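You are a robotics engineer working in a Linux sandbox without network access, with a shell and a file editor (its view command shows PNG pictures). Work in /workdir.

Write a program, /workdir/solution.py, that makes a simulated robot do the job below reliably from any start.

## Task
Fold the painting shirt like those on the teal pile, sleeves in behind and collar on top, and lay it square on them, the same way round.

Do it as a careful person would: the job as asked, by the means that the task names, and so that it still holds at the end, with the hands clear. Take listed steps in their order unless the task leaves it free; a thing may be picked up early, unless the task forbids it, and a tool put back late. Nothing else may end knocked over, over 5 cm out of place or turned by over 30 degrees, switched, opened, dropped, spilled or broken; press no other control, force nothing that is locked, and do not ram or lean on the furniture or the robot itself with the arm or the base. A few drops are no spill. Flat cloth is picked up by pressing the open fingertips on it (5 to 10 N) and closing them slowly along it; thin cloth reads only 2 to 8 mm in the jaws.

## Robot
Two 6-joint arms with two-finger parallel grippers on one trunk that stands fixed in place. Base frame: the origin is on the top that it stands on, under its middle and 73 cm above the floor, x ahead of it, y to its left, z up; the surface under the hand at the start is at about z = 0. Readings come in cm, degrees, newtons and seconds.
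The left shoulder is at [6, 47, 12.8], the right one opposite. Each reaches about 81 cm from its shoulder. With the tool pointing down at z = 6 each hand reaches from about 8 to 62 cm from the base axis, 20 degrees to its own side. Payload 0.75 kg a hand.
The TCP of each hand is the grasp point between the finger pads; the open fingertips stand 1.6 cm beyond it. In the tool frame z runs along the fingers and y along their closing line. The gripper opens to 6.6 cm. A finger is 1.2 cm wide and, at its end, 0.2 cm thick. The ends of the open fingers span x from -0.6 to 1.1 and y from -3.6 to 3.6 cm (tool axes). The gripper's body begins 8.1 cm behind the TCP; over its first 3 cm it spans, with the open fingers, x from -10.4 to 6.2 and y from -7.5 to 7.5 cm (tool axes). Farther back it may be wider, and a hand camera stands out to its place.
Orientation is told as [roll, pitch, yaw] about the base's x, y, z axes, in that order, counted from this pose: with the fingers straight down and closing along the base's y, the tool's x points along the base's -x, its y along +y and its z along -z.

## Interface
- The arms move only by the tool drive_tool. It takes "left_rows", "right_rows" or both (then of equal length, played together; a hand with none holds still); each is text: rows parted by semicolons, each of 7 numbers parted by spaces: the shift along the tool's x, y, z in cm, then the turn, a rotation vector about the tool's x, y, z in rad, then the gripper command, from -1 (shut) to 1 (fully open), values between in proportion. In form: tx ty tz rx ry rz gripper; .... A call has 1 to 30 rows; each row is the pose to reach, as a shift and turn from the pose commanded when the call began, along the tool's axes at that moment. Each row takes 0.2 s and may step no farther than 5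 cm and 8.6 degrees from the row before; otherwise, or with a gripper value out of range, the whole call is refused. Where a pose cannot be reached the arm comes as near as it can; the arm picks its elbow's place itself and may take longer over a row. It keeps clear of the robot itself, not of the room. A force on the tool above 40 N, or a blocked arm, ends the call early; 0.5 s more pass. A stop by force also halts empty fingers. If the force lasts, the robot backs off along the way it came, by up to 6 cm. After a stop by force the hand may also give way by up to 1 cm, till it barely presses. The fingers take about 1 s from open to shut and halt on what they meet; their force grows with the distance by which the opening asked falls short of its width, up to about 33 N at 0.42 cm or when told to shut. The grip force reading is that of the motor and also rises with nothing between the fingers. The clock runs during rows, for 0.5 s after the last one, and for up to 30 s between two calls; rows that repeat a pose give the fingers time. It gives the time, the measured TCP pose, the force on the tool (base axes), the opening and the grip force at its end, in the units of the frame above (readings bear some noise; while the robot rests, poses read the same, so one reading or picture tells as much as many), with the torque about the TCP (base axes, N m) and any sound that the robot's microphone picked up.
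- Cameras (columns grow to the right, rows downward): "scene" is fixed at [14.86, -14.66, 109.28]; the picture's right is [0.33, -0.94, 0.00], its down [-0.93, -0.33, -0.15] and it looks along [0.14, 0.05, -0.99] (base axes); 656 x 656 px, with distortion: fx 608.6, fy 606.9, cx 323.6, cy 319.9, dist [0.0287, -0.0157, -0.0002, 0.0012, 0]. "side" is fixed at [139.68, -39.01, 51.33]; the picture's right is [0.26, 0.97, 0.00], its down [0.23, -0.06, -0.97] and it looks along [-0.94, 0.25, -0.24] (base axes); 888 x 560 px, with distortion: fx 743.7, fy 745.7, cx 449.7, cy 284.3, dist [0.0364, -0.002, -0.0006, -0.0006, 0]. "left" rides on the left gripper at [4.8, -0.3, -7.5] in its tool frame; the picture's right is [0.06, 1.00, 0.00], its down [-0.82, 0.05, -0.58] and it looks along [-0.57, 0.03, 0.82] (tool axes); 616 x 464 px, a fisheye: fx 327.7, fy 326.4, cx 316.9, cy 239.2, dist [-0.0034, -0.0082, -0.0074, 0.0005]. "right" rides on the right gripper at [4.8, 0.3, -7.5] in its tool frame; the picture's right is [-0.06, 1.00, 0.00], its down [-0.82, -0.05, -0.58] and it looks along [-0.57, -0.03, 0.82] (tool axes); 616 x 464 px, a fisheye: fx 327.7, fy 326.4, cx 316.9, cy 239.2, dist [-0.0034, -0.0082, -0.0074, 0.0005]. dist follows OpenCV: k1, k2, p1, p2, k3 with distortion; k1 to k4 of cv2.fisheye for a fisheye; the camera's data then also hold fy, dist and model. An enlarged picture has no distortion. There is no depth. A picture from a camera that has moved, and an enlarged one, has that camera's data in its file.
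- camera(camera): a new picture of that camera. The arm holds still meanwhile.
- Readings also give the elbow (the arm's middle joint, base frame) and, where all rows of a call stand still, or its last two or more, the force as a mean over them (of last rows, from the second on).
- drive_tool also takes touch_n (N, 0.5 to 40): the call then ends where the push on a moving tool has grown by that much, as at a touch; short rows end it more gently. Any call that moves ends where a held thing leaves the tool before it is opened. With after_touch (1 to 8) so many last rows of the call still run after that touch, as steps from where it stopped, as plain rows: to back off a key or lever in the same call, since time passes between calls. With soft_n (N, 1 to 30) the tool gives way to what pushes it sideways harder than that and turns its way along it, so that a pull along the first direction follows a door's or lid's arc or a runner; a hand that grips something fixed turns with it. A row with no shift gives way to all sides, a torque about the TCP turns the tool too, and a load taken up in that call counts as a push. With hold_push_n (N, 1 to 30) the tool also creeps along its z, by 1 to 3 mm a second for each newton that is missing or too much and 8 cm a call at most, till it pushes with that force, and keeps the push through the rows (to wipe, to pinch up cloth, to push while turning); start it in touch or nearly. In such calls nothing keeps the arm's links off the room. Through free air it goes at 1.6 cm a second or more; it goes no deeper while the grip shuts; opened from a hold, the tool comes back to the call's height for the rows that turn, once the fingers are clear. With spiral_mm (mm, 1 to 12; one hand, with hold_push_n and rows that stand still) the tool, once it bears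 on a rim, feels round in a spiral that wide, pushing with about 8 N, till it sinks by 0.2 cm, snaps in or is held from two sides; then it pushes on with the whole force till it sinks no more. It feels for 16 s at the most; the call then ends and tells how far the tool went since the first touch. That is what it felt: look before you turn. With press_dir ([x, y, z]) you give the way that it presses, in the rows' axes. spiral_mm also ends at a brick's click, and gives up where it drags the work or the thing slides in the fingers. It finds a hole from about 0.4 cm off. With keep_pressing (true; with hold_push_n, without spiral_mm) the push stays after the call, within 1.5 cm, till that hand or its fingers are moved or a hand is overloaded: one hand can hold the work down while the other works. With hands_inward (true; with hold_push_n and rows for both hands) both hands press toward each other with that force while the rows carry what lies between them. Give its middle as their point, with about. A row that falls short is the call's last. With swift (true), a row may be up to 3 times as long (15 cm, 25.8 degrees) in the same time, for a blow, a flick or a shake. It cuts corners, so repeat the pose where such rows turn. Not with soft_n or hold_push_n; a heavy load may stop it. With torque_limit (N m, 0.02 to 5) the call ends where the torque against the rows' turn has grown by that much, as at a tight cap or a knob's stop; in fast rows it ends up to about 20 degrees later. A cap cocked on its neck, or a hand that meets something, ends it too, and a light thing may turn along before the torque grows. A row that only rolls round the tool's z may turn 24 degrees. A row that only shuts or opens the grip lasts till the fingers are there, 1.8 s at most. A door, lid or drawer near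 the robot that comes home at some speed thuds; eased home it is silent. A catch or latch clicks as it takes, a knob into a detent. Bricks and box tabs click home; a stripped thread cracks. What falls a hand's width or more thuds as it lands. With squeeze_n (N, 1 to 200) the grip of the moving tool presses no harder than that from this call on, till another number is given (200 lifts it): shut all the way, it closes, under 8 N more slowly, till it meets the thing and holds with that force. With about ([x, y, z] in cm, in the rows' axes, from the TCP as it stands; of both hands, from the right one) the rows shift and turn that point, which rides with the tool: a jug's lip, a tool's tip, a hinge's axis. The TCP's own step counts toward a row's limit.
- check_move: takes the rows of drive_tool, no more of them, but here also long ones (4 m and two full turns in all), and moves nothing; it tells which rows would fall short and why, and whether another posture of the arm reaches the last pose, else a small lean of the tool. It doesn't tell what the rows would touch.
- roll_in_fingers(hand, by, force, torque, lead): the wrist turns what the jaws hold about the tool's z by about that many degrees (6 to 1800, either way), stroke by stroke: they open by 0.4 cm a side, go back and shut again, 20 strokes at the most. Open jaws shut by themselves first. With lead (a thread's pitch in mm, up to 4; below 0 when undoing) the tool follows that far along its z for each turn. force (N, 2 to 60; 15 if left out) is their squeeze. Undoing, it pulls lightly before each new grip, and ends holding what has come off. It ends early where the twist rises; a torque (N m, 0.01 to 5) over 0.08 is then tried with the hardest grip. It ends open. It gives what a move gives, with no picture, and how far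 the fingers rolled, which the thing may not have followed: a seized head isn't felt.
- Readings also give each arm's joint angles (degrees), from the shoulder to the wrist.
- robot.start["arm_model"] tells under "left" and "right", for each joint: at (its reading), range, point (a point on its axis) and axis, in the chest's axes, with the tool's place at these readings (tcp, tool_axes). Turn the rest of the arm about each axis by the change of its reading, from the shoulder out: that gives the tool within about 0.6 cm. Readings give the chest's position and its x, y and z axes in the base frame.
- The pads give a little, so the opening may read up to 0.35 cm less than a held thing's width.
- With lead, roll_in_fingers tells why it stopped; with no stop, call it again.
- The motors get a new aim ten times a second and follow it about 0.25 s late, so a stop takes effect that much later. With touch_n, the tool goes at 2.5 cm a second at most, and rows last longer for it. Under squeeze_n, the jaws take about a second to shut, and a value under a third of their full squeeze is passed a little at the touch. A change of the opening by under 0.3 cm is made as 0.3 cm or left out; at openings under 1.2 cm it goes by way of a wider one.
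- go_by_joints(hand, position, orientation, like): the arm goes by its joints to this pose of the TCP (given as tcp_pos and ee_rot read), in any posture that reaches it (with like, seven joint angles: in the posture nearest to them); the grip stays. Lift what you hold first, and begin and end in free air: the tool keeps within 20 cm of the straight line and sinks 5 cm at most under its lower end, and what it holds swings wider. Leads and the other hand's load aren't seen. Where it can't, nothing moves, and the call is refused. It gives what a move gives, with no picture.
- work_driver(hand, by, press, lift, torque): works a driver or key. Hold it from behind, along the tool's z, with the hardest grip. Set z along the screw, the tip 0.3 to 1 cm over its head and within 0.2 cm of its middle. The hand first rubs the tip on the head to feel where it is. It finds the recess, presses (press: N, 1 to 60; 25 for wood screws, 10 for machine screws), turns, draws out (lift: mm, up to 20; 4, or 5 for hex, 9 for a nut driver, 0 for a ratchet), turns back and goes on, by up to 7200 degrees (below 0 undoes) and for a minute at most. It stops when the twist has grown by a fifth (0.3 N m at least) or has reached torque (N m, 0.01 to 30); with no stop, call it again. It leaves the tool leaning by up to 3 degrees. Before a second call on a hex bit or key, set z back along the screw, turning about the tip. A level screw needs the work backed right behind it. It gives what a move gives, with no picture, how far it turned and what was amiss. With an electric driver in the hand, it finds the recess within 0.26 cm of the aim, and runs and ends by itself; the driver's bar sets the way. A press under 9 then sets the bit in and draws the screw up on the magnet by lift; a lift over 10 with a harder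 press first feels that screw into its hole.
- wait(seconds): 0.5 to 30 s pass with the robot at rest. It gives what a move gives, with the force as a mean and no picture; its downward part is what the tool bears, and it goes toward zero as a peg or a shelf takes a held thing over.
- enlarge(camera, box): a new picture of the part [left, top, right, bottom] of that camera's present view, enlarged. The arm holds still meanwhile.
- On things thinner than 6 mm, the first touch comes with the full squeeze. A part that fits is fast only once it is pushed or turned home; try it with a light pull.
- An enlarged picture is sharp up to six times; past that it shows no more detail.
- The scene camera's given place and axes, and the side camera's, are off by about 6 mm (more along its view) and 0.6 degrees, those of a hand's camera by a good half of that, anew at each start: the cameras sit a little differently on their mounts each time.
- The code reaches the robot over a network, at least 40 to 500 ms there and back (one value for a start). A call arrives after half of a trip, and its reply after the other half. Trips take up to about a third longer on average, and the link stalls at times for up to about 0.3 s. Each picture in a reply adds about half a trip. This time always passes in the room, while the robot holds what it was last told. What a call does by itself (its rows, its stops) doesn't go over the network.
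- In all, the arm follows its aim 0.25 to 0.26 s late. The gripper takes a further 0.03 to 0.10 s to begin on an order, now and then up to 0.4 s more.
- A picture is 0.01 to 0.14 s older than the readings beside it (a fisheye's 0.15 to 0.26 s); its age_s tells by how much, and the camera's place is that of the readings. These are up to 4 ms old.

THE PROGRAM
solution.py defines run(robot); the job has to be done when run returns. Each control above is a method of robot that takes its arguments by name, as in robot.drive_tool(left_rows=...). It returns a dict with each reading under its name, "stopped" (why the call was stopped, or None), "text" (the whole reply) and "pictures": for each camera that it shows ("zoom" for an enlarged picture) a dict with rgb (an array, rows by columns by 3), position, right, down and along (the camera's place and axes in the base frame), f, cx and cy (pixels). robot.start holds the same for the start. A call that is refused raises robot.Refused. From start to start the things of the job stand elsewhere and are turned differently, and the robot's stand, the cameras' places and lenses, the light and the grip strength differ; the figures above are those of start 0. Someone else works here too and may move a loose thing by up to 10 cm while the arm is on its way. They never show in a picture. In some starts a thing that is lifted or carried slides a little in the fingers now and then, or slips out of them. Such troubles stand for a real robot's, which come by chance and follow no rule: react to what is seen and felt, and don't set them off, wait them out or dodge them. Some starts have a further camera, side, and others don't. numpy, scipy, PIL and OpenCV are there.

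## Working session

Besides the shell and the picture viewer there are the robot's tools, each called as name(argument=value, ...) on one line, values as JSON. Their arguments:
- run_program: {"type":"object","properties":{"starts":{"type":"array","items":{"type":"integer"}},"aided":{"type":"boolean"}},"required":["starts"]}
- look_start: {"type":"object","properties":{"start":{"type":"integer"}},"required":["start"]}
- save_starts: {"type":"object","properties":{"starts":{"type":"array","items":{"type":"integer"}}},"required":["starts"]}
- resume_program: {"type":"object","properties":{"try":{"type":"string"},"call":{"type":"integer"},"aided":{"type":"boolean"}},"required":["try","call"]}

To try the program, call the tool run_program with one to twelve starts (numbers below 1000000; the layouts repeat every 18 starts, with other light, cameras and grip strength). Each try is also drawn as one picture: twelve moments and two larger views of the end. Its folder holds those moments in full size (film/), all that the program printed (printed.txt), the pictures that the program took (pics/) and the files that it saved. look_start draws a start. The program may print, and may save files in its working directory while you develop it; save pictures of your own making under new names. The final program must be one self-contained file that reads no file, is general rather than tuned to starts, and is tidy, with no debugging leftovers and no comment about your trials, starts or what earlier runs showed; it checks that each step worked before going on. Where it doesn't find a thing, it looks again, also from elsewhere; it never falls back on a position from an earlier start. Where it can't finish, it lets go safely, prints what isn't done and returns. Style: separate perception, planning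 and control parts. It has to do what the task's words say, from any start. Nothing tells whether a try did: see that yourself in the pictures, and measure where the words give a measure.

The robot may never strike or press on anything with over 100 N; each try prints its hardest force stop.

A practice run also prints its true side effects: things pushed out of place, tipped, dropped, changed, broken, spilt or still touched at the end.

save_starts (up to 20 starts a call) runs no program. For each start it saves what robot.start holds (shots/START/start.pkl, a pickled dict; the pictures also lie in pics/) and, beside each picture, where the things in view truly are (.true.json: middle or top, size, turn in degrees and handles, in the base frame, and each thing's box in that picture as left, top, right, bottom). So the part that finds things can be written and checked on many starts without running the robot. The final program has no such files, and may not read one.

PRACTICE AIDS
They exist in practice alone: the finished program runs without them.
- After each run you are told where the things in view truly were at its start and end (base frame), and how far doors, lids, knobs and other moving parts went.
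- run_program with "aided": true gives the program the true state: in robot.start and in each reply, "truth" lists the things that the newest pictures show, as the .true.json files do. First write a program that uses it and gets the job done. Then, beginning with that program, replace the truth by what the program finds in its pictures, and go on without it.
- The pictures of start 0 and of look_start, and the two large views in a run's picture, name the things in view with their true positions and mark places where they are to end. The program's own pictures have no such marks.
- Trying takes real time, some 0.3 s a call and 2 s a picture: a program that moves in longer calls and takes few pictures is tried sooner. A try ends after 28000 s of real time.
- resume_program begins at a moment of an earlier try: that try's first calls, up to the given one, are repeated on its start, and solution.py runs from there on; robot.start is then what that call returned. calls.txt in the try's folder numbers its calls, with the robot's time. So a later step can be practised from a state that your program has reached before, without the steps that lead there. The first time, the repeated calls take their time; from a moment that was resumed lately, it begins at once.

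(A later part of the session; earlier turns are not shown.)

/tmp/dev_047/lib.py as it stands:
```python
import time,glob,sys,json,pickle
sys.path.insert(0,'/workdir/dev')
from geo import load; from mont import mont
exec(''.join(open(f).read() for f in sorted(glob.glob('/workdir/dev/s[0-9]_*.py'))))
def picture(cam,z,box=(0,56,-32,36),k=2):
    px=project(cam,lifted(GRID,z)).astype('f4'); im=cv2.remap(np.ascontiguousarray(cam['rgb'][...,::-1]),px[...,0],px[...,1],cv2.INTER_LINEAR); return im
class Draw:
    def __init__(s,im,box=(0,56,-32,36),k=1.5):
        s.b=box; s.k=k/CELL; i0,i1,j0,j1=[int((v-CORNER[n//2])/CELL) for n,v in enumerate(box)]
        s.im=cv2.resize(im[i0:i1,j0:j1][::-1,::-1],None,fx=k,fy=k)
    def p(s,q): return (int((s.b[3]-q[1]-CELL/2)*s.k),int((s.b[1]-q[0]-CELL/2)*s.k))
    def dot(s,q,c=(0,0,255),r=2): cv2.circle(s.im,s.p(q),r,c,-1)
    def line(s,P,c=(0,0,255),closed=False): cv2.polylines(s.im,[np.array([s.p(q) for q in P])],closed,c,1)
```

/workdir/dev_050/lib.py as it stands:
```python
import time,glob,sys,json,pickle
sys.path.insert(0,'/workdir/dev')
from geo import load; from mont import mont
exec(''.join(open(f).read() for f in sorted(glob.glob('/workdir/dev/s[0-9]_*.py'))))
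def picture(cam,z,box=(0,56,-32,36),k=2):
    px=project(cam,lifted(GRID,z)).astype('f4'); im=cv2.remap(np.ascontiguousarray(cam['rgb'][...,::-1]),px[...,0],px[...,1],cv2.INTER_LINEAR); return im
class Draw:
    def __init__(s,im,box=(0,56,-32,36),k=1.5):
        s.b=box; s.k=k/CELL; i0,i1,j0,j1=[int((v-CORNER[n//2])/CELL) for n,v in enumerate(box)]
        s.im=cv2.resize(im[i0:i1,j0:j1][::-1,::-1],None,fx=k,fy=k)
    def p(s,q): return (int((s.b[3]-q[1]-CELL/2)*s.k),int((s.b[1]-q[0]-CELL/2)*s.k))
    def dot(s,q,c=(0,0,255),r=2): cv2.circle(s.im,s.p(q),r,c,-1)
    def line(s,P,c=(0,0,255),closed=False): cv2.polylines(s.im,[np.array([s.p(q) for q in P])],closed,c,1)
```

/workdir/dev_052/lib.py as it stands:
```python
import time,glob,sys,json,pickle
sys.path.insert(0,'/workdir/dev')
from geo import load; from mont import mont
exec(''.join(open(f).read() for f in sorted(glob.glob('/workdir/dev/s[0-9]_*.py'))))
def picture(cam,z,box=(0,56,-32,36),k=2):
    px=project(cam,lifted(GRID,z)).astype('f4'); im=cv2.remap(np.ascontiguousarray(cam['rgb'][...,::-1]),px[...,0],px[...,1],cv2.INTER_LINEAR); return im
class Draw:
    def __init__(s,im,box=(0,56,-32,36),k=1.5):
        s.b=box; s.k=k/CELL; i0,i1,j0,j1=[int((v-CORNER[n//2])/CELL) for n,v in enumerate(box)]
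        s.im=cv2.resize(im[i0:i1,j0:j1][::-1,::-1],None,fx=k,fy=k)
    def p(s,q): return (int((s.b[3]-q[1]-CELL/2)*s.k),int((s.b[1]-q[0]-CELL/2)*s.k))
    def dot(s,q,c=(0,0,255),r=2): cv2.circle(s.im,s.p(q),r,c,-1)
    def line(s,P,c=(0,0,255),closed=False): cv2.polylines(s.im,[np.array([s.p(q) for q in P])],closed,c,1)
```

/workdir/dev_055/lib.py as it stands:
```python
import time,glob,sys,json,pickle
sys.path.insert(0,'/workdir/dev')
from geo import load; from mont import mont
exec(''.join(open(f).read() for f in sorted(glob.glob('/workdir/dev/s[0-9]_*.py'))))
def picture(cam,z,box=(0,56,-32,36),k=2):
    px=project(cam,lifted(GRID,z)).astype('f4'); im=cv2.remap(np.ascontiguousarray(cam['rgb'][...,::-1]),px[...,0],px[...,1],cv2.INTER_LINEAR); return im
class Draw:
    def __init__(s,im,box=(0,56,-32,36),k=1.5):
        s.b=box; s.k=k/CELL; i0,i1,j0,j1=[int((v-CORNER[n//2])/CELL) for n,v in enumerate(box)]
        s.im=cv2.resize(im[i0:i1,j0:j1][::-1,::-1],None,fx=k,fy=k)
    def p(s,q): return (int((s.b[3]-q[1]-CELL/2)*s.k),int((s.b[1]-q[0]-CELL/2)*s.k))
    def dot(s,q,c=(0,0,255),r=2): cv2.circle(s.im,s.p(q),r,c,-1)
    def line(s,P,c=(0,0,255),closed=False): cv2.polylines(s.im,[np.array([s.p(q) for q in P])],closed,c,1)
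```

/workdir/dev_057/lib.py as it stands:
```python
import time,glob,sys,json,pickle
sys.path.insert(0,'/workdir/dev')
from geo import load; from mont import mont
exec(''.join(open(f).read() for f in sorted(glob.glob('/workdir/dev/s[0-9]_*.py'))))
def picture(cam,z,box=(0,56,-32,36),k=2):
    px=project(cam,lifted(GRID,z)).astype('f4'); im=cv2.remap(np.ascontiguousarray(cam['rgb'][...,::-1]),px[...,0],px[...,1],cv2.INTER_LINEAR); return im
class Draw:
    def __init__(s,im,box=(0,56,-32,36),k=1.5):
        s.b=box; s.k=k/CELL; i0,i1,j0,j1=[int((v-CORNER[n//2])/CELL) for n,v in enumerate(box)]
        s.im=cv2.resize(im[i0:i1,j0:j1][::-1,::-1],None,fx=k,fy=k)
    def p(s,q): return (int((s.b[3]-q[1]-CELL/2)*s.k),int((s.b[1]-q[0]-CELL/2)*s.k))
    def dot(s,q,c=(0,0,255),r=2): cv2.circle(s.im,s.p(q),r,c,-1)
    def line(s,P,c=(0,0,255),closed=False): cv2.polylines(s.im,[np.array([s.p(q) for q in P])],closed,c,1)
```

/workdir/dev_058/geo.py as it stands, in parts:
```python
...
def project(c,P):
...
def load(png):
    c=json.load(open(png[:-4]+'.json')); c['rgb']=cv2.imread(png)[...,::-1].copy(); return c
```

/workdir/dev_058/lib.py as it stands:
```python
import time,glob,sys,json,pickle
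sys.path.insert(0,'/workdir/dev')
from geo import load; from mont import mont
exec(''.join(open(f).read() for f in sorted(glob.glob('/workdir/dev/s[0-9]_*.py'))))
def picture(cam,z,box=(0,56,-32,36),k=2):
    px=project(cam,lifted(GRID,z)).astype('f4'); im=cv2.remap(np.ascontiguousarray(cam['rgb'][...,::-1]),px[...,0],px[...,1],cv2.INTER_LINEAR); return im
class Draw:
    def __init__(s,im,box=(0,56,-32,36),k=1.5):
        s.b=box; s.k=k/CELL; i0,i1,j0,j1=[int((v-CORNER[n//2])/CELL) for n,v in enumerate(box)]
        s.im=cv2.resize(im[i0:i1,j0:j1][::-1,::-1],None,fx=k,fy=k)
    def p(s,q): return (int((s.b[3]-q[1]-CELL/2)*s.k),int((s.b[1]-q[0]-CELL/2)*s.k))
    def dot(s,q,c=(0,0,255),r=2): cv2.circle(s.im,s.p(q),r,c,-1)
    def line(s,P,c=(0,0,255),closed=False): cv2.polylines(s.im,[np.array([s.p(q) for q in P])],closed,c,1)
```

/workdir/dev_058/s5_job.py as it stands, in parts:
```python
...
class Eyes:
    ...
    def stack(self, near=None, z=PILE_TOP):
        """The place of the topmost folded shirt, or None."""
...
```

run_program(starts=[9,10,11,12,13,14,15,16,17], aided=true)

```text
start 9: the program ran to its end; ended at 8 s after 6 calls; force stops 0; side effects: none; picture: runs/061_start9/film.png
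truly, at the start (base frame, cm): teal painting shirt middle [27.6, 25.2, 3.2], its own corners (two of the hem, then the upper outer ends) [[19.8, 23.6, 0.1], [26.8, 25.4, 0.1], [33.9, 16.1, 0.1], [21.0, 32.0, 0.1]], the middle of its top edge [36.2, 24.1, 0.5], 20% lying open; folded teal shirt middle [38.9, 50.9, 3.1], turned 66.0 degrees; folded teal shirt middle [38.0, 50.5, 1.0], turned 63.0 degrees
truly, at the end (base frame, cm): teal painting shirt middle [27.6, 25.2, 3.2], its own corners (two of the hem, then the upper outer ends) [[19.8, 23.6, 0.1], [26.8, 25.4, 0.1], [33.9, 16.1, 0.1], [21.0, 32.0, 0.1]], the middle of its top edge [36.2, 24.1, 0.5], 20% lying open; folded teal shirt middle [38.9, 50.9, 3.1], turned 66.0 degrees; folded teal shirt middle [38.0, 50.5, 1.0], turned 63.0 degrees

start 10: the program ran to its end; ended at 8 s after 6 calls; force stops 0; side effects: none; picture: runs/061_start10/film.png
truly, at the start (base frame, cm): teal painting shirt middle [19.6, 10.9, 3.2], its own corners (two of the hem, then the upper outer ends) [[12.2, 13.8, 0.1], [19.1, 11.5, 0.1], [19.9, -0.1, 0.1], [17.8, 20.2, 0.1]], the middle of its top edge [26.2, 5.4, 0.5], 21% lying open; folded teal shirt middle [32.5, 46.0, 3.1], turned 92.0 degrees; folded teal shirt middle [31.5, 45.6, 1.0], turned 89.0 degrees
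truly, at the end (base frame, cm): teal painting shirt middle [19.6, 10.9, 3.2], its own corners (two of the hem, then the upper outer ends) [[12.2, 13.8, 0.1], [19.1, 11.5, 0.1], [19.9, -0.1, 0.1], [17.8, 20.2, 0.1]], the middle of its top edge [26.2, 5.4, 0.5], 21% lying open; folded teal shirt middle [32.5, 46.0, 3.1], turned 92.0 degrees; folded teal shirt middle [31.5, 45.6, 1.0], turned 89.0 degrees

start 11: the program ran to its end; ended at 10 s after 6 calls; force stops 0; side effects: none; picture: runs/061_start11/film.png
truly, at the start (base frame, cm): teal painting shirt middle [23.2, 17.7, 3.2], its own corners (two of the hem, then the upper outer ends) [[15.4, 19.3, 0.1], [22.7, 18.2, 0.1], [25.5, 6.9, 0.1], [19.8, 26.6, 0.1]], the middle of its top edge [30.8, 13.4, 0.5], 20% lying open; folded teal shirt middle [32.1, 39.4, 3.1], turned 110.0 degrees; folded teal shirt middle [31.2, 38.5, 1.0], turned 107.0 degrees
truly, at the end (base frame, cm): teal painting shirt middle [23.2, 17.7, 3.2], its own corners (two of the hem, then the upper outer ends) [[15.4, 19.3, 0.1], [22.7, 18.2, 0.1], [25.5, 6.9, 0.1], [19.8, 26.6, 0.1]], the middle of its top edge [30.8, 13.4, 0.5], 20% lying open

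start 12: the program ran to its end; ended at 7 s after 6 calls; force stops 0; side effects: none; picture: runs/061_start12/film.png
truly, at the start (base frame, cm): teal painting shirt middle [28.2, 23.0, 3.2], its own corners (two of the hem, then the upper outer ends) [[20.3, 23.6, 0.1], [27.6, 23.4, 0.1], [31.7, 12.5, 0.1], [23.9, 31.4, 0.1]], the middle of its top edge [36.2, 19.6, 0.5], 21% lying open; folded teal shirt middle [33.6, 43.0, 3.1], turned 65.0 degrees; folded teal shirt middle [32.7, 42.5, 1.0], turned 63.0 degrees
truly, at the end (base frame, cm): teal painting shirt middle [28.2, 23.0, 3.2], its own corners (two of the hem, then the upper outer ends) [[20.3, 23.6, 0.1], [27.6, 23.4, 0.1], [31.7, 12.5, 0.1], [23.9, 31.4, 0.1]], the middle of its top edge [36.2, 19.6, 0.5], 21% lying open; folded teal shirt middle [33.6, 43.0, 3.1], turned 65.0 degrees

start 13: the program ran to its end; ended at 9 s after 6 calls; force stops 0; side effects: none; picture: runs/061_start13/film.png
truly, at the start (base frame, cm): teal painting shirt middle [21.2, 13.4, 3.2], its own corners (two of the hem, then the upper outer ends) [[13.4, 11.9, 0.1], [20.5, 13.6, 0.1], [27.3, 4.2, 0.1], [14.8, 20.3, 0.1]], the middle of its top edge [29.8, 12.2, 0.5], 20% lying open; folded teal shirt middle [30.4, 40.1, 3.1], turned 82.0 degrees; folded teal shirt middle [29.4, 40.5, 1.0], turned 79.0 degrees
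truly, at the end (base frame, cm): teal painting shirt middle [21.2, 13.4, 3.2], its own corners (two of the hem, then the upper outer ends) [[13.4, 11.9, 0.1], [20.5, 13.6, 0.1], [27.3, 4.2, 0.1], [14.8, 20.3, 0.1]], the middle of its top edge [29.8, 12.2, 0.5], 20% lying open; folded teal shirt middle [30.4, 40.1, 3.1], turned 82.0 degrees

start 14: the program ran to its end; ended at 9 s after 6 calls; force stops 0; side effects: none; picture: runs/061_start14/film.png
truly, at the start (base frame, cm): teal painting shirt middle [30.6, 12.6, 3.2], its own corners (two of the hem, then the upper outer ends) [[22.9, 14.4, 0.1], [30.1, 13.1, 0.1], [32.7, 1.8, 0.1], [27.5, 21.5, 0.1]], the middle of its top edge [38.1, 8.1, 0.5], 21% lying open; folded teal shirt middle [34.8, 39.1, 3.1], turned 104.0 degrees; folded teal shirt middle [33.8, 37.8, 1.0], turned 101.0 degrees
truly, at the end (base frame, cm): teal painting shirt middle [30.6, 12.6, 3.2], its own corners (two of the hem, then the upper outer ends) [[22.9, 14.4, 0.1], [30.1, 13.1, 0.1], [32.7, 1.8, 0.1], [27.5, 21.5, 0.1]], the middle of its top edge [38.1, 8.1, 0.5], 21% lying open

start 15: the program ran to its end; ended at 8 s after 6 calls; force stops 0; side effects: none; picture: runs/061_start15/film.png
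truly, at the start (base frame, cm): teal painting shirt middle [32.7, 15.9, 3.2], its own corners (two of the hem, then the upper outer ends) [[24.8, 16.4, 0.1], [32.1, 16.3, 0.1], [36.4, 5.5, 0.1], [28.2, 24.2, 0.1]], the middle of its top edge [40.8, 12.6, 0.5], 21% lying open; folded teal shirt middle [34.2, 38.3, 3.1], turned 68.0 degrees; folded teal shirt middle [33.3, 37.8, 1.0], turned 65.0 degrees
truly, at the end (base frame, cm): teal painting shirt middle [32.7, 15.9, 3.2], its own corners (two of the hem, then the upper outer ends) [[24.8, 16.4, 0.1], [32.1, 16.3, 0.1], [36.4, 5.5, 0.1], [28.2, 24.2, 0.1]], the middle of its top edge [40.8, 12.6, 0.5], 21% lying open

start 16: the program ran to its end; ended at 9 s after 6 calls; force stops 0; side effects: none; picture: runs/061_start16/film.png
truly, at the start (base frame, cm): teal painting shirt middle [16.4, 21.5, 3.2], its own corners (two of the hem, then the upper outer ends) [[8.6, 20.2, 0.1], [15.7, 21.8, 0.1], [22.3, 12.1, 0.1], [10.2, 28.6, 0.1]], the middle of its top edge [25.0, 20.0, 0.5], 21% lying open; folded teal shirt middle [31.2, 40.7, 3.1], turned 94.0 degrees; folded teal shirt middle [30.0, 40.1, 1.0], turned 91.0 degrees
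truly, at the end (base frame, cm): teal painting shirt middle [16.4, 21.5, 3.2], its own corners (two of the hem, then the upper outer ends) [[8.6, 20.2, 0.1], [15.7, 21.8, 0.1], [22.3, 12.1, 0.1], [10.2, 28.6, 0.1]], the middle of its top edge [25.0, 20.0, 0.5], 21% lying open; folded teal shirt middle [31.2, 40.7, 3.1], turned 94.0 degrees

start 17: the program ran to its end; ended at 7 s after 6 calls; force stops 0; side effects: none; picture: runs/061_start17/film.png
truly, at the start (base frame, cm): teal painting shirt middle [24.3, 17.4, 3.2], its own corners (two of the hem, then the upper outer ends) [[16.4, 16.9, 0.1], [23.6, 17.8, 0.1], [29.3, 7.6, 0.1], [18.7, 25.1, 0.1]], the middle of its top edge [32.7, 15.3, 0.5], 20% lying open; folded teal shirt middle [35.6, 45.5, 3.1], turned 89.0 degrees; folded teal shirt middle [34.6, 45.3, 1.0], turned 86.0 degrees
truly, at the end (base frame, cm): teal painting shirt middle [24.3, 17.4, 3.2], its own corners (two of the hem, then the upper outer ends) [[16.4, 16.9, 0.1], [23.6, 17.8, 0.1], [29.3, 7.6, 0.1], [18.7, 25.1, 0.1]], the middle of its top edge [32.7, 15.3, 0.5], 20% lying open; folded teal shirt middle [35.6, 45.5, 3.1], turned 89.0 degrees; folded teal shirt middle [34.6, 45.3, 1.0], turned 86.0 degrees
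```

```bash
cd /workdir/dev; cat > t21.py <<'E'
from lib import *
Z=float(sys.argv[1]); ims=[]
X,Y=np.meshgrid(np.arange(40,-5,-0.3),np.arange(90,45,-0.3),indexing='ij'); P=np.stack([X,Y,0*X+Z],-1)
for s in range(18):
    for f in sorted(glob.glob(f'/workdir/runs/06[01]_start{s}/pics/*_left.png'))[1:]:
        cam=load(f); px=project(cam,P).astype('f4'); im=cv2.remap(np.ascontiguousarray(cam['rgb'][...,::-1]),px[...,0],px[...,1],cv2.INTER_LINEAR)
        for x in (10,20): cv2.line(im,(0,int((40-x)/.3)),(200,int((40-x)/.3)),(0,0,255),1)
        for y in (60,70): cv2.line(im,(int((90-y)/.3),0),(int((90-y)/.3),200),(0,0,255),1)
        im=cv2.resize(im,None,fx=1.5,fy=1.5); cv2.putText(im,'%d'%s,(3,14),0,0.5,(0,255,255),1); ims.append(im)
while len(ims)%8: ims.append(0*ims[0])
cv2.imwrite('m1.png',np.vstack([np.hstack(ims[i:i+8]) for i in range(0,len(ims),8)]))
E
python3 t21.py 25
```

```text
(no output)
```

View /workdir/dev/m1.png

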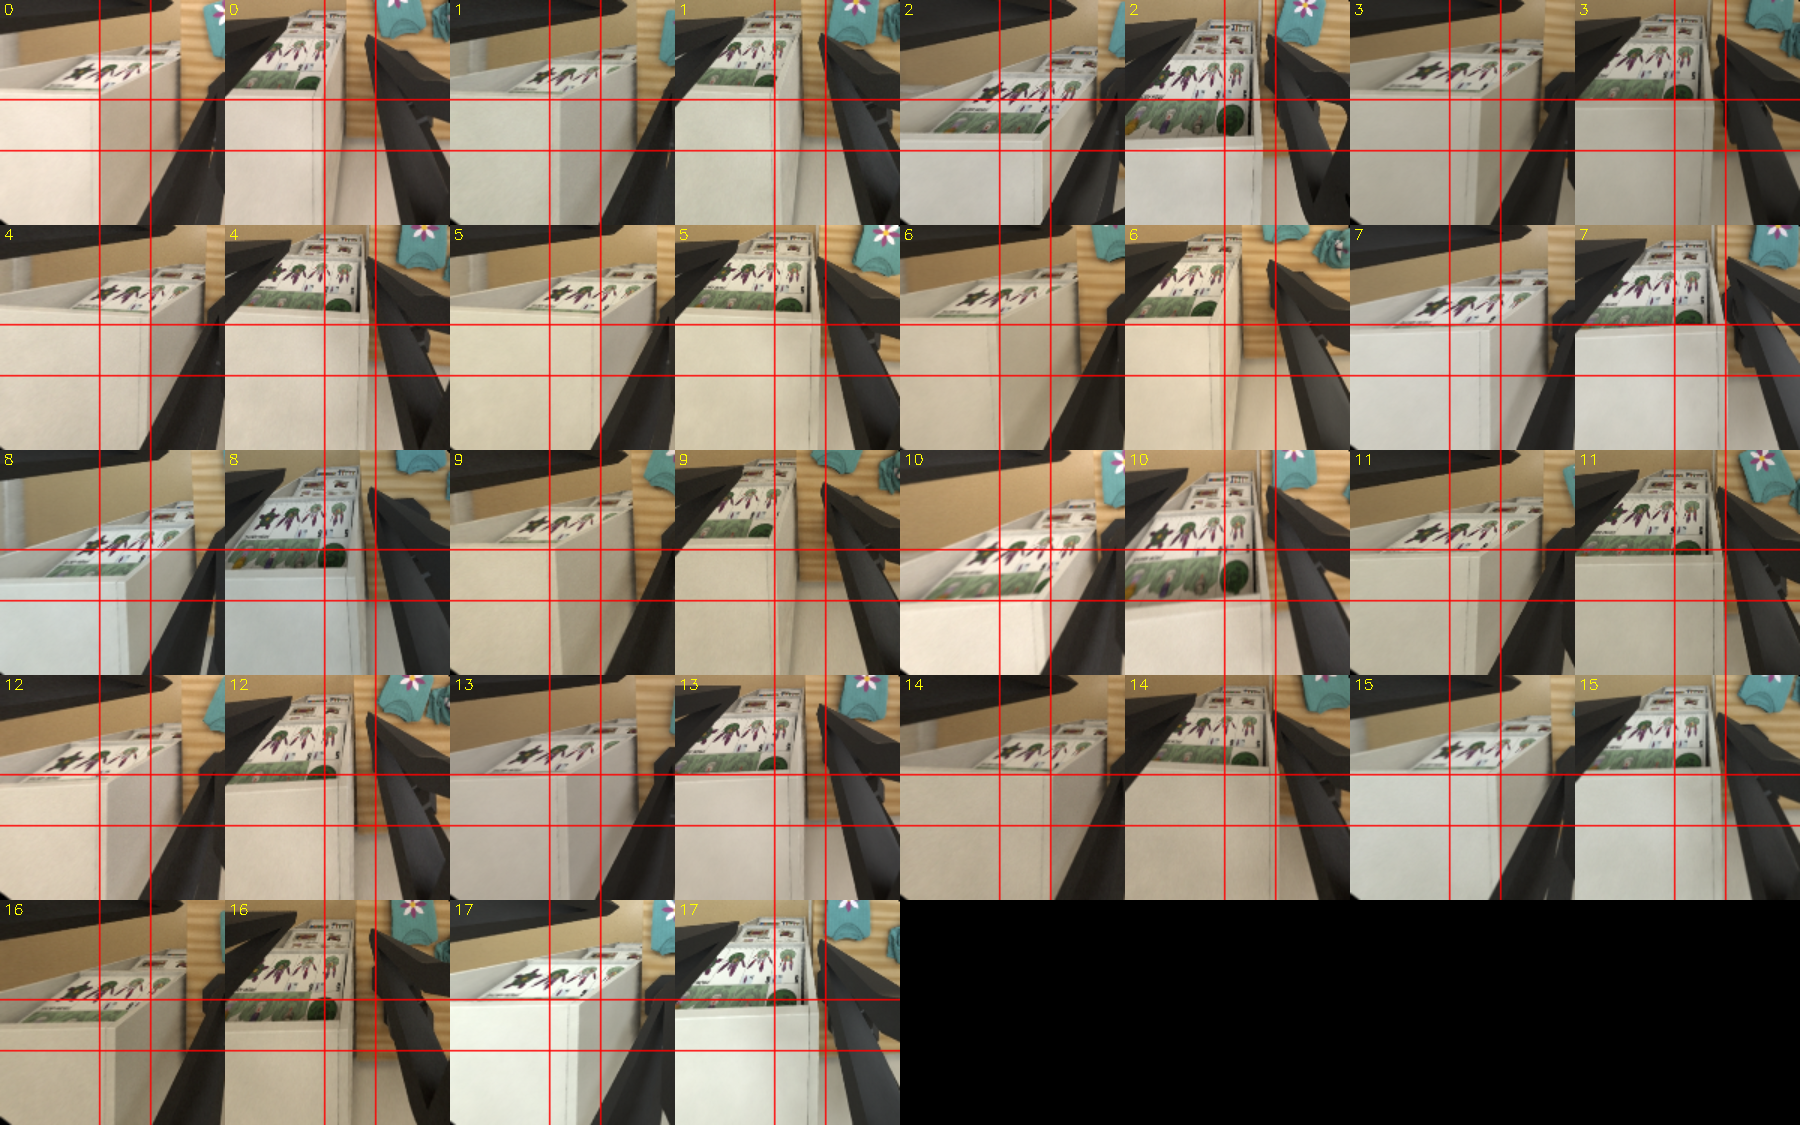

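```bash
cd /workdir; wc -l dev/s[0-9]_*.py dev/dbg.py dev/exp.py; cat dev/s1_head.py; cat dev/exp.py
```

```text
    74 dev/s1_head.py
   616 dev/s2_see.py
   381 dev/s3_control.py
   529 dev/s4_plan.py
   454 dev/s5_job.py
   117 dev/dbg.py
     9 dev/exp.py
  2180 total
"""Spread a crumpled shirt, fold it like those on the pile and lay it on them.

Lengths are in cm and angles in degrees, in the base frame, unless said otherwise.
"""
import re
from dataclasses import dataclass

import cv2
import numpy as np
from scipy import ndimage, optimize
from scipy.spatial.transform import Rotation

HANDS = ("left", "right")
SIDE = {"left": 1.0, "right": -1.0}


class Setback(Exception):
    """A step did not work; the shirt has to be looked at again."""


class Missed(Setback):
    """The jaws shut on nothing."""


def unit(vector):
    vector = np.asarray(vector, float)
    return vector / max(np.linalg.norm(vector), 1e-9)


def direction(angle):
    return np.array([np.cos(np.radians(angle)), np.sin(np.radians(angle))])


def bearing(vector):
    return np.degrees(np.arctan2(vector[1], vector[0]))


def wrapped(angle, period=360.0):
    return (angle + period / 2) % period - period / 2


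def at_height(point, z):
    return np.array([point[0], point[1], z], float)


def turn_matrix(rotation_vector):
    return Rotation.from_rotvec(rotation_vector).as_matrix()


@dataclass(frozen=True)
class Place:
    """Where a flat thing lies: a point on it, and the way from its collar toward its other end."""
    origin: np.ndarray
    heading: float

    @property
    def axes(self):
        return np.array([direction(self.heading), direction(self.heading + 90.0)])

    def point(self, ahead, left=0.0):
        return self.points([ahead, left])

    def points(self, local):
        return self.origin + np.asarray(local, float) @ self.axes

    def local(self, points):
        return (np.asarray(points, float) - self.origin) @ self.axes.T

    def moved_like(self, before, after):
        """This place after the rigid motion that takes before to after."""
        return Place(after.points(before.local(self.origin)), self.heading + after.heading - before.heading)

    def differs(self, other):
        return np.linalg.norm(self.origin - other.origin), abs(wrapped(self.heading - other.heading))
def experiment(robot):
    s=START(robot); g=globals()
    if s%2: g['CLIMB']=((22,10.,None),(14,15.,None),(8.4,15.,None))+CLIMB[2:]
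    Arms.CLEARANCE=(0.25,0.5)[s//2%2]
    def check(self,faults,what):
        n=max(faults,key=faults.get); LOG('CHECK',what,FD(faults))
        if faults[n]>(1.1 if 'side' in what else 1.3 if 'on the pile' not in what else 3): raise Setback(f"{what} ({n})")
    Bench.check=check
    LOG('VARIANT',s,CLIMB,Arms.CLEARANCE); _run(robot)
```

```bash
cd /workdir; cat dev/s3_control.py
```

```text
# ---------------------------------------------------------------------------
# Control: arm geometry
# ---------------------------------------------------------------------------

SHOULDER = {hand: np.array([6.0, 47.0 * SIDE[hand], 12.8]) for hand in HANDS}
TOOL_DOWN = np.diag([-1.0, 1.0, -1.0])
WRIST_TO_TCP = 20.0
WRIST_REACH = 57.0
WRIST_ROLL = 163.0
FINGERTIP = 1.6
FULL_OPENING = 6.6
ARM_LENGTH = 60.6
COLUMN_CLEARANCE = 19.0
MAST_CLEARANCE = 14.0
LONGEST_ROW = 4.9
PARKED = {"left": (29.0, 56.0, 31.0), "right": (30.0, -48.0, 28.0)}
EXTRA_LEANS = np.array([(x, y) for x in range(-90, 91, 2) for y in range(-90, 91, 2) if np.hypot(x, y) <= 90], float)


@dataclass
class Pose:
    position: np.ndarray
    axes: np.ndarray

    def shifted(self, shift):
        return Pose(self.position + np.asarray(shift, float), self.axes)

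    def toward(self, other, share):
        turn = Rotation.from_matrix(self.axes.T @ other.axes).as_rotvec()
        return Pose(self.position + share * (other.position - self.position),
                    self.axes @ turn_matrix(share * turn))

    def angle_to(self, other):
        return np.degrees(Rotation.from_matrix(self.axes.T @ other.axes).magnitude())

    @property
    def tip(self):
        return self.position + FINGERTIP * self.axes[:, 2]

    @property
    def yaw(self):
        """The turn about the vertical that remains once the lean is taken out."""
        upright = Rotation.align_vectors([[0, 0, -1.0]], [self.axes[:, 2]])[0].as_matrix() @ self.axes
        return bearing(-upright[:2, 0])

    @property
    def lean(self):
        return np.degrees(np.arccos(np.clip(-self.axes[2, 2], -1.0, 1.0))) * unit(self.axes[:2, 2])


def outward(hand, point):
    return unit(np.asarray(point, float)[:2] - SHOULDER[hand][:2])


def tool_pose(tip, yaw, lean=(0.0, 0.0)):
    """The pose with the fingertips at tip, closing across yaw, and pointing lean degrees off straight down."""
    axes = turn_matrix(np.radians([lean[1], -lean[0], 0.0])) @ turn_matrix([0, 0, np.radians(yaw)]) @ TOOL_DOWN
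    return Pose(np.asarray(tip, float) - FINGERTIP * axes[:, 2], axes)


def pointing(leans):
    """The direction of the fingers for each lean."""
    angle = np.radians(np.linalg.norm(leans, axis=-1, keepdims=True))
    return np.concatenate([np.radians(leans) * np.sinc(angle / np.pi), -np.cos(angle)], axis=-1)


def within_reach(hand, tip, fingers, spare=0.0):
    """For each finger direction, whether the wrist is neither too far out, too near the robot nor bent too far."""
    wrist = np.asarray(tip, float) - (WRIST_TO_TCP + FINGERTIP) * fingers
    arm = wrist - SHOULDER[hand]
    length, span = np.linalg.norm(arm, axis=1), np.linalg.norm(arm[:, :2], axis=1)
    aside = SIDE[hand] * wrist[:, 1]
    clear = wrist[:, 0] > 17.8 - 0.25 * aside
    slope = np.arctan2(span, arm[:, 2]) + np.arccos(np.minimum(length / ARM_LENGTH, 1.0))
    bend = np.sin(slope) * np.sum(arm[:, :2] * fingers[:, :2], axis=1) / span + np.cos(slope) * fingers[:, 2]
    body = (np.asarray(tip, float) - 11.0 * fingers)[:, :2]
    clear &= np.linalg.norm(body - SHOULDER[hand][:2], axis=1) > COLUMN_CLEARANCE
    clear &= np.linalg.norm(body, axis=1) > MAST_CLEARANCE
    return clear & (length > 16.0) & (length < WRIST_REACH - spare) & (bend > np.cos(np.radians(118.0)))


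def leaning_pose(hand, tip, yaw, lean=(0.0, 0.0), level=False):
    """tool_pose with the least further lean that the arm needs, or None; level keeps the fingertips equally high."""
    way = bearing(outward(hand, tip))
    yaw = way + np.clip(yaw - way if abs(yaw - way) < 215.0 else wrapped(yaw - way), -WRIST_ROLL, WRIST_ROLL)
    leans = np.asarray(lean, float) + EXTRA_LEANS
    cost = np.linalg.norm(EXTRA_LEANS, axis=1)
    if level:
        askew = np.abs(leans @ direction(yaw + 90.0))
        cost = np.where((askew < 12.0) & (np.linalg.norm(leans, axis=1) < 52.0), cost + 6.0 * askew, np.inf)
    cost[~within_reach(hand, tip, pointing(leans))] = np.inf
    best = np.argmin(cost)
    return tool_pose(tip, yaw, leans[best]) if np.isfinite(cost[best]) else None


def hand_pose(hand, tip, yaw, lean=(0.0, 0.0), level=False):
    pose = leaning_pose(hand, tip, yaw, lean, level)
    if pose is None:
        raise Setback(f"the {hand} hand can't reach {np.round(tip, 1)}")
    return pose


def arm_joints(hand, pose):
    """How far the shoulder and the elbow are bent, and how far out the wrist is."""
    arm = pose.position - WRIST_TO_TCP * pose.axes[:, 2] - SHOULDER[hand]
    half, span = np.arccos(min(np.linalg.norm(arm) / ARM_LENGTH, 1.0)), np.linalg.norm(arm[:2])
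    return np.degrees([np.arctan2(span, arm[2]) - half, 2.0 * half]), span


@dataclass(frozen=True)
class Slack:
    """Friction holds the shoulder and the elbow back while they lift, so the command has to lead the hand."""
    lifting: tuple = (0.0, 0.0)
    lead: tuple = (0.0, 0.0, 0.0)

    def after(self, hand, last, pose):
        (bends, span), radial = arm_joints(hand, pose), at_height(outward(hand, pose.position), 0.0)
        lifting = np.clip(self.lifting + (arm_joints(hand, last)[0] - bends) / 0.8, 0.0, 1.0)
        lags = np.radians([0.0156 * span - 0.6, -0.15] + lifting * [0.0414 * span + 0.6, 1.1])
        elbow = SHOULDER[hand] + ARM_LENGTH / 2 * np.dot(direction(bends[0]), [[0.0, 0.0, 1.0], radial])
        change = np.cross(np.cross(radial, [0.0, 0.0, 1.0]), lags @ (pose.position - [SHOULDER[hand], elbow])) - self.lead
        room = max(LONGEST_ROW - np.linalg.norm(pose.position - last.position), 0.0)
        return Slack(lifting, self.lead + unit(change) * min(np.linalg.norm(change), room))


def jaw_yaw(hand, point, closing, near=None):
    """The yaw, nearest to near or to the arm's own direction, at which the jaws close along the given line."""
    near = bearing(outward(hand, point)) if near is None else near
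    return near + wrapped(bearing(closing) + 90.0 - near, 180.0)


# ---------------------------------------------------------------------------
# Control: motion
# ---------------------------------------------------------------------------

class Arms:
    """Moves the hands along paths given in the base frame."""

    ROWS_PER_CALL = 30
    TURN_PER_ROW = 8.0
    LOOK_HEIGHT = 4.5
    CLEARANCE = 0.4
    RETRY_TILTS = (0.0, 7.0, -6.0)

    def __init__(self, robot):
        self.robot = robot
        self.reading = robot.start if "time" in robot.start else robot.wait(seconds=0.5)
        self.offset = {hand: np.zeros(3) for hand in HANDS}
        self.aim = {hand: self.pose(hand) for hand in HANDS}
        self.slack = {hand: Slack() for hand in HANDS}
        self.jaws = {hand: self.opening(hand) if self.opening(hand) > 1.5 else 0.0 for hand in HANDS}

    def pose(self, hand):
        turn = Rotation.from_euler("xyz", self.reading[f"{hand}_ee_rot"], degrees=True)
        return Pose(self.reading[f"{hand}_tcp_pos"] - self.offset[hand], turn.as_matrix() @ TOOL_DOWN)

    def register(self, hand, shift):
        """Notes by how much this hand's readings are off from the top view, where it now works."""
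        self.aim[hand] = self.aim[hand].shifted(self.offset[hand] - at_height(shift, 0.0))
        self.offset[hand] = at_height(shift, 0.0)

    def reachable(self, hand, pose):
        """The pose itself, or the same fingertips with the lean that the arm needs."""
        tip = pose.tip + self.offset[hand]
        if within_reach(hand, tip, pose.axes[None, :, 2], spare=-1.5)[0]:
            return pose
        leaning = leaning_pose(hand, tip, pose.yaw, pose.lean)
        return pose if leaning is None else leaning.shifted(-self.offset[hand])

    def opening(self, hand):
        return self.reading[f"{hand}_opening"]

    def order(self, control, **arguments):
        try:
            self.reading = control(**arguments)
        except self.robot.Refused as refusal:
            raise Setback(str(refusal)) from refusal

    def drive(self, steps, push=None, **options):
        """One call with a list of (pose, jaw opening) for each hand; returns how many of the rows were run.

        With push, the hands press straight down with that force meanwhile.
        """
        rows, slacks = {}, {}
        if push is not None:
            down = unit(sum(self.aim[hand].axes.T @ [0.0, 0.0, -1.0] for hand in steps))
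            options.update(hold_push_n=push, press_dir=down.tolist())
        for hand, sequence in steps.items():
            last, slack = self.aim[hand], self.slack[hand]
            start, numbers, slacks[hand] = last.shifted(slack.lead), [], []
            for pose, jaws in sequence:
                slack, last = slack if "hold_push_n" in options else slack.after(hand, last, pose), pose
                slacks[hand].append(slack)
                numbers.append((*start.axes.T @ (pose.position + slack.lead - start.position),
                                *Rotation.from_matrix(start.axes.T @ pose.axes).as_rotvec(),
                                2.0 * jaws / FULL_OPENING - 1.0))
            rows[f"{hand}_rows"] = "; ".join(" ".join(f"{value:.4f}" for value in row) for row in numbers)
        self.order(self.robot.drive_tool, **rows, **options)
        short = re.search(r"(\w+) hand out of reach.*?row (\d+)", self.reading["text"])
        done = int(short[2]) if short else len(next(iter(steps.values())))
        for hand, sequence in steps.items():
            (self.aim[hand], self.jaws[hand]), self.slack[hand] = sequence[done - 1], slacks[hand][done - 1]
            if self.reading["stopped"] or (short and short[1] == hand):
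                self.aim[hand], self.slack[hand] = self.pose(hand), Slack()
        return done

    def subdivided(self, stops, step):
        """The stops, each a pose for every hand, with as many more between them as rows of that length need."""
        last, rows = self.aim, []
        for stop in stops:
            count = int(np.ceil(max(max(np.linalg.norm(pose.position - last[hand].position) / step,
                                        last[hand].angle_to(pose) / self.TURN_PER_ROW, 1.0)
                                    for hand, pose in stop.items()) - 1e-6))
            rows += [{hand: last[hand].toward(pose, (k + 1) / count) for hand, pose in stop.items()}
                     for k in range(count)]
            last = stop
        return rows

    def follow(self, paths, step=4.0, jaws=None, **options):
        """Runs through equally long lists of poses, one list a hand, at about step cm a row."""
        stops = self.subdivided([dict(zip(paths, poses)) for poses in zip(*paths.values())], step)
        stops = [{hand: self.reachable(hand, pose) for hand, pose in stop.items()} for stop in stops]
        shortfalls = 0
        while stops:
            stops = self.subdivided(stops, min(step + 1.5, LONGEST_ROW))
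            rows = stops[:self.ROWS_PER_CALL]
            done = self.drive({hand: [(row[hand], self.jaws[hand] if jaws is None else jaws) for row in rows]
                               for hand in paths}, **options)
            shortfalls += done < len(rows)
            if self.reading["stopped"] or shortfalls > 6:
                raise Setback(self.reading["stopped"] or "the way is out of reach")
            stops = stops[done:]

    def move(self, poses, **options):
        self.follow({hand: [pose] for hand, pose in poses.items()}, **options)

    def set_jaws(self, hands, opening, rows=1, **options):
        self.drive({hand: [(self.aim[hand], self.jaws[hand] + (opening - self.jaws[hand]) * (k + 1) / rows)
                           for k in range(rows)] for hand in hands}, **options)

    def settle(self, poses):
        """Takes out what the soft joints leave of the way, sideways; returns the poses to ask for."""
        return {hand: pose.shifted(0.8 * (pose.position - self.pose(hand).position) * [1, 1, 0])
                for hand, pose in poses.items()}

    def arrive(self, paths, **options):
        """Follows the paths and then makes up for what the hands have fallen short by."""
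        self.follow(paths, **options)
        self.move(self.settle({hand: path[-1] for hand, path in paths.items()}))

    def carry(self, paths, **options):
        """Takes cloth along the paths; if a hand loses it, both go back the way they came."""
        paths = {hand: [self.aim[hand]] + path for hand, path in paths.items()}
        try:
            self.arrive({hand: path[1:] for hand, path in paths.items()}, **options)
            self.check_grips(paths)
        except Setback as setback:
            passed = np.argmin(sum(np.linalg.norm([pose.position - self.aim[hand].position for pose in path], axis=1)
                                   for hand, path in paths.items()))
            self.follow({hand: path[passed:0:-1] + [path[0].shifted([0, 0, 1.0])] for hand, path in paths.items()},
                        **options)
            raise Missed(str(setback)) from setback

    def take_hold(self, hand, pinch, push=8.0):
        """Presses the open fingertips on the cloth and shuts them along it; returns where they took hold."""
        sweep = at_height(-pinch.out * pinch.opening / 2, 0.0)
        self.drive({hand: [(self.aim[hand], pinch.opening)] * 8}, push)
        grip = Pose(self.pose(hand).position + sweep, pinch.pose.axes)
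        done = self.drive({hand: [(self.aim[hand].shifted(share * sweep), pinch.opening * (1 - share))
                                  for share in (0.25, 0.5, 0.75, 1.0)]}, push)
        if done < 4 or self.reading["stopped"]:
            self.set_jaws([hand], 0.0, 2)
        else:
            self.aim[hand] = self.aim[hand].shifted([0, 0, self.pose(hand).position[2] - self.aim[hand].position[2]])
        return grip

    def pinch(self, pinches, least):
        """Takes hold with each hand, anew with the jaws tilted while they hold less than that much cloth."""
        grips = {}
        for tilt in self.RETRY_TILTS:
            rest = {hand: pinch.tilted(tilt) for hand, pinch in pinches.items() if hand not in grips}
            poses = {hand: pinch.pose for hand, pinch in rest.items()}
            self.move({hand: pose.shifted([0, 0, 3.0]) for hand, pose in poses.items()}, step=1.5,
                      jaws=max(pinch.opening for pinch in rest.values()))
            self.move({hand: pose.shifted([0, 0, 1.8]) for hand, pose in self.settle(poses).items()}, step=1.5)
            for hand, pinch in rest.items():
                grip = self.take_hold(hand, pinch)
                if self.holds(hand) and self.opening(hand) > least:
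                    grips[hand] = grip
                else:
                    self.drive({hand: [(self.aim[hand].shifted(at_height(pinch.out * opening / 2, 0.3)), opening)
                                       for opening in (1.5, 3.0)]})
            if len(grips) == len(pinches):
                return grips
        raise Missed("the jaws took too little cloth")

    def slide(self, paths, jaws=1.5, push=4.0):
        """Presses the fingertips on the cloth at the paths' first poses and takes it along them."""
        self.hover({hand: path[0] for hand, path in paths.items()}, 1.2, jaws)
        self.set_jaws(paths, jaws, 6, hold_push_n=push)
        self.drive({hand: [(pose.shifted([0, 0, 1.2]), jaws) for pose in path[1:]] for hand, path in paths.items()},
                   hold_push_n=push)
        self.move({hand: self.aim[hand].shifted([0, 0, 8.0]) for hand in paths}, step=2.5)

    def stroke(self, paths, jaws=5.0, push=1.5):
        """Draws the fingertips lightly over the cloth along the paths."""
        self.hover({hand: path[0] for hand, path in paths.items()}, 1.2, jaws)
        self.drive({hand: [(self.aim[hand], jaws)] * 6 for hand in paths}, push)
        self.drive({hand: [(pose.shifted([0, 0, 1.2]), jaws) for pose in path[1:]] for hand, path in paths.items()}, push)
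        self.move({hand: self.aim[hand].shifted([0, 0, 8.0]) for hand in paths}, step=2.5)

    def sweep(self, hand, path):
        """Takes the open fingertips along the path just clear of the table, which they feel for at its start."""
        self.hover({hand: path[0]}, 1.0)
        self.drive({hand: [(self.aim[hand], FULL_OPENING)] * 9}, 3.0)
        height = self.pose(hand).tip[2]
        if height > 2.0:
            raise Setback("the fingertips have come down on something")
        self.move({hand: path[0].shifted([0, 0, 11.0])})
        if height > -0.5:
            path = [pose.shifted([0, 0, height + self.CLEARANCE - pose.tip[2]]) for pose in path]
        self.hover({hand: path[0]}, 0.0)
        self.follow({hand: path[1:]}, step=1.2)
        self.move({hand: path[-1].shifted([0, 0, 13.0])})

    def holds(self, hand):
        return self.jaws[hand] == 0.0 and 0.07 < self.opening(hand) < 2.0

    def check_grips(self, hands):
        for hand in hands:
            if not self.holds(hand):
                raise Setback(f"the cloth has slipped out of the {hand} hand")

    def release(self, strokes, opening=2.2, rise=8.0):
        """Opens the jaws, strokes the pinched edge flat along the given shifts and lifts the hands."""
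        self.set_jaws(strokes, opening, 2)
        self.follow({hand: [hand_pose(hand, self.aim[hand].tip + at_height(stroke, up), self.aim[hand].yaw,
                                      self.aim[hand].lean) for up in (0.3, rise)]
                     for hand, stroke in strokes.items()}, step=2.0)

    def release_edge(self, hands, out):
        """Opens the jaws outward, so that the cloth stays where the inner fingertips have it, and lifts the hands."""
        self.drive({hand: [(self.aim[hand].shifted(at_height(out * opening / 2, 0.0)), opening)
                           for opening in (1.5, 3.0)] for hand in hands})
        self.follow({hand: [self.aim[hand].shifted(at_height(1.5 * out, up)) for up in (0.5, 9.0)] for hand in hands},
                    step=2.0)

    def go_by_joints(self, hand, pose):
        """Goes through free air, which also makes the commanded pose a known one again."""
        turn = Rotation.from_matrix(pose.axes @ TOOL_DOWN).as_euler("xyz", degrees=True)
        way = bearing(outward(hand, pose.position))
        posture = [-SIDE[hand] * way, 0.0, 0.0, 90.0, 0.0, 70.0, SIDE[hand] * wrapped(pose.yaw - way)]
        self.order(self.robot.go_by_joints, hand=hand, position=pose.position.tolist(), orientation=turn.tolist(),
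                   like=[float(angle) for angle in posture])
        self.aim[hand], self.slack[hand] = self.pose(hand) if self.reading["stopped"] else pose, Slack()

    def go(self, hand, pose):
        """Goes by the joints; where the robot finds no way, it first edges nearer in a straight line."""
        self.register(hand, (0.0, 0.0))
        for _ in range(3):
            try:
                return self.go_by_joints(hand, pose)
            except Setback:
                self.move({hand: self.aim[hand].shifted(0.35 * (pose.tip - self.aim[hand].tip) + [0.0, 0.0, 3.0])})
        return self.go_by_joints(hand, pose)

    def hover(self, poses, height, jaws=FULL_OPENING):
        """Brings the hands over the poses, well apart at first, and down to that height above them."""
        middle = np.mean([pose.tip for pose in poses.values()], axis=0)
        for hand, pose in sorted(poses.items(), key=lambda item: item[1].tip[0]):
            aside = np.clip(13.0 - np.linalg.norm(pose.tip - middle), 0.0, 6.0) * (len(poses) - 1) * SIDE[hand]
            self.go(hand, hand_pose(hand, pose.tip + [0.0, aside, 14.0], pose.yaw, pose.lean))
        self.follow({hand: [pose.shifted([0, 0, height + 5.0]), pose.shifted([0, 0, height])]
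                     for hand, pose in poses.items()}, step=3.0, jaws=jaws)

    def park(self, hands=HANDS):
        """Takes the hands out of the way; first the one that is farther out, as the other would run into it."""
        for hand in sorted(hands, key=lambda hand: -self.aim[hand].position[0]):
            pose = hand_pose(hand, PARKED[hand], 0.0)
            if np.linalg.norm(self.aim[hand].position - pose.position) > 0.1:
                self.go(hand, pose)
```

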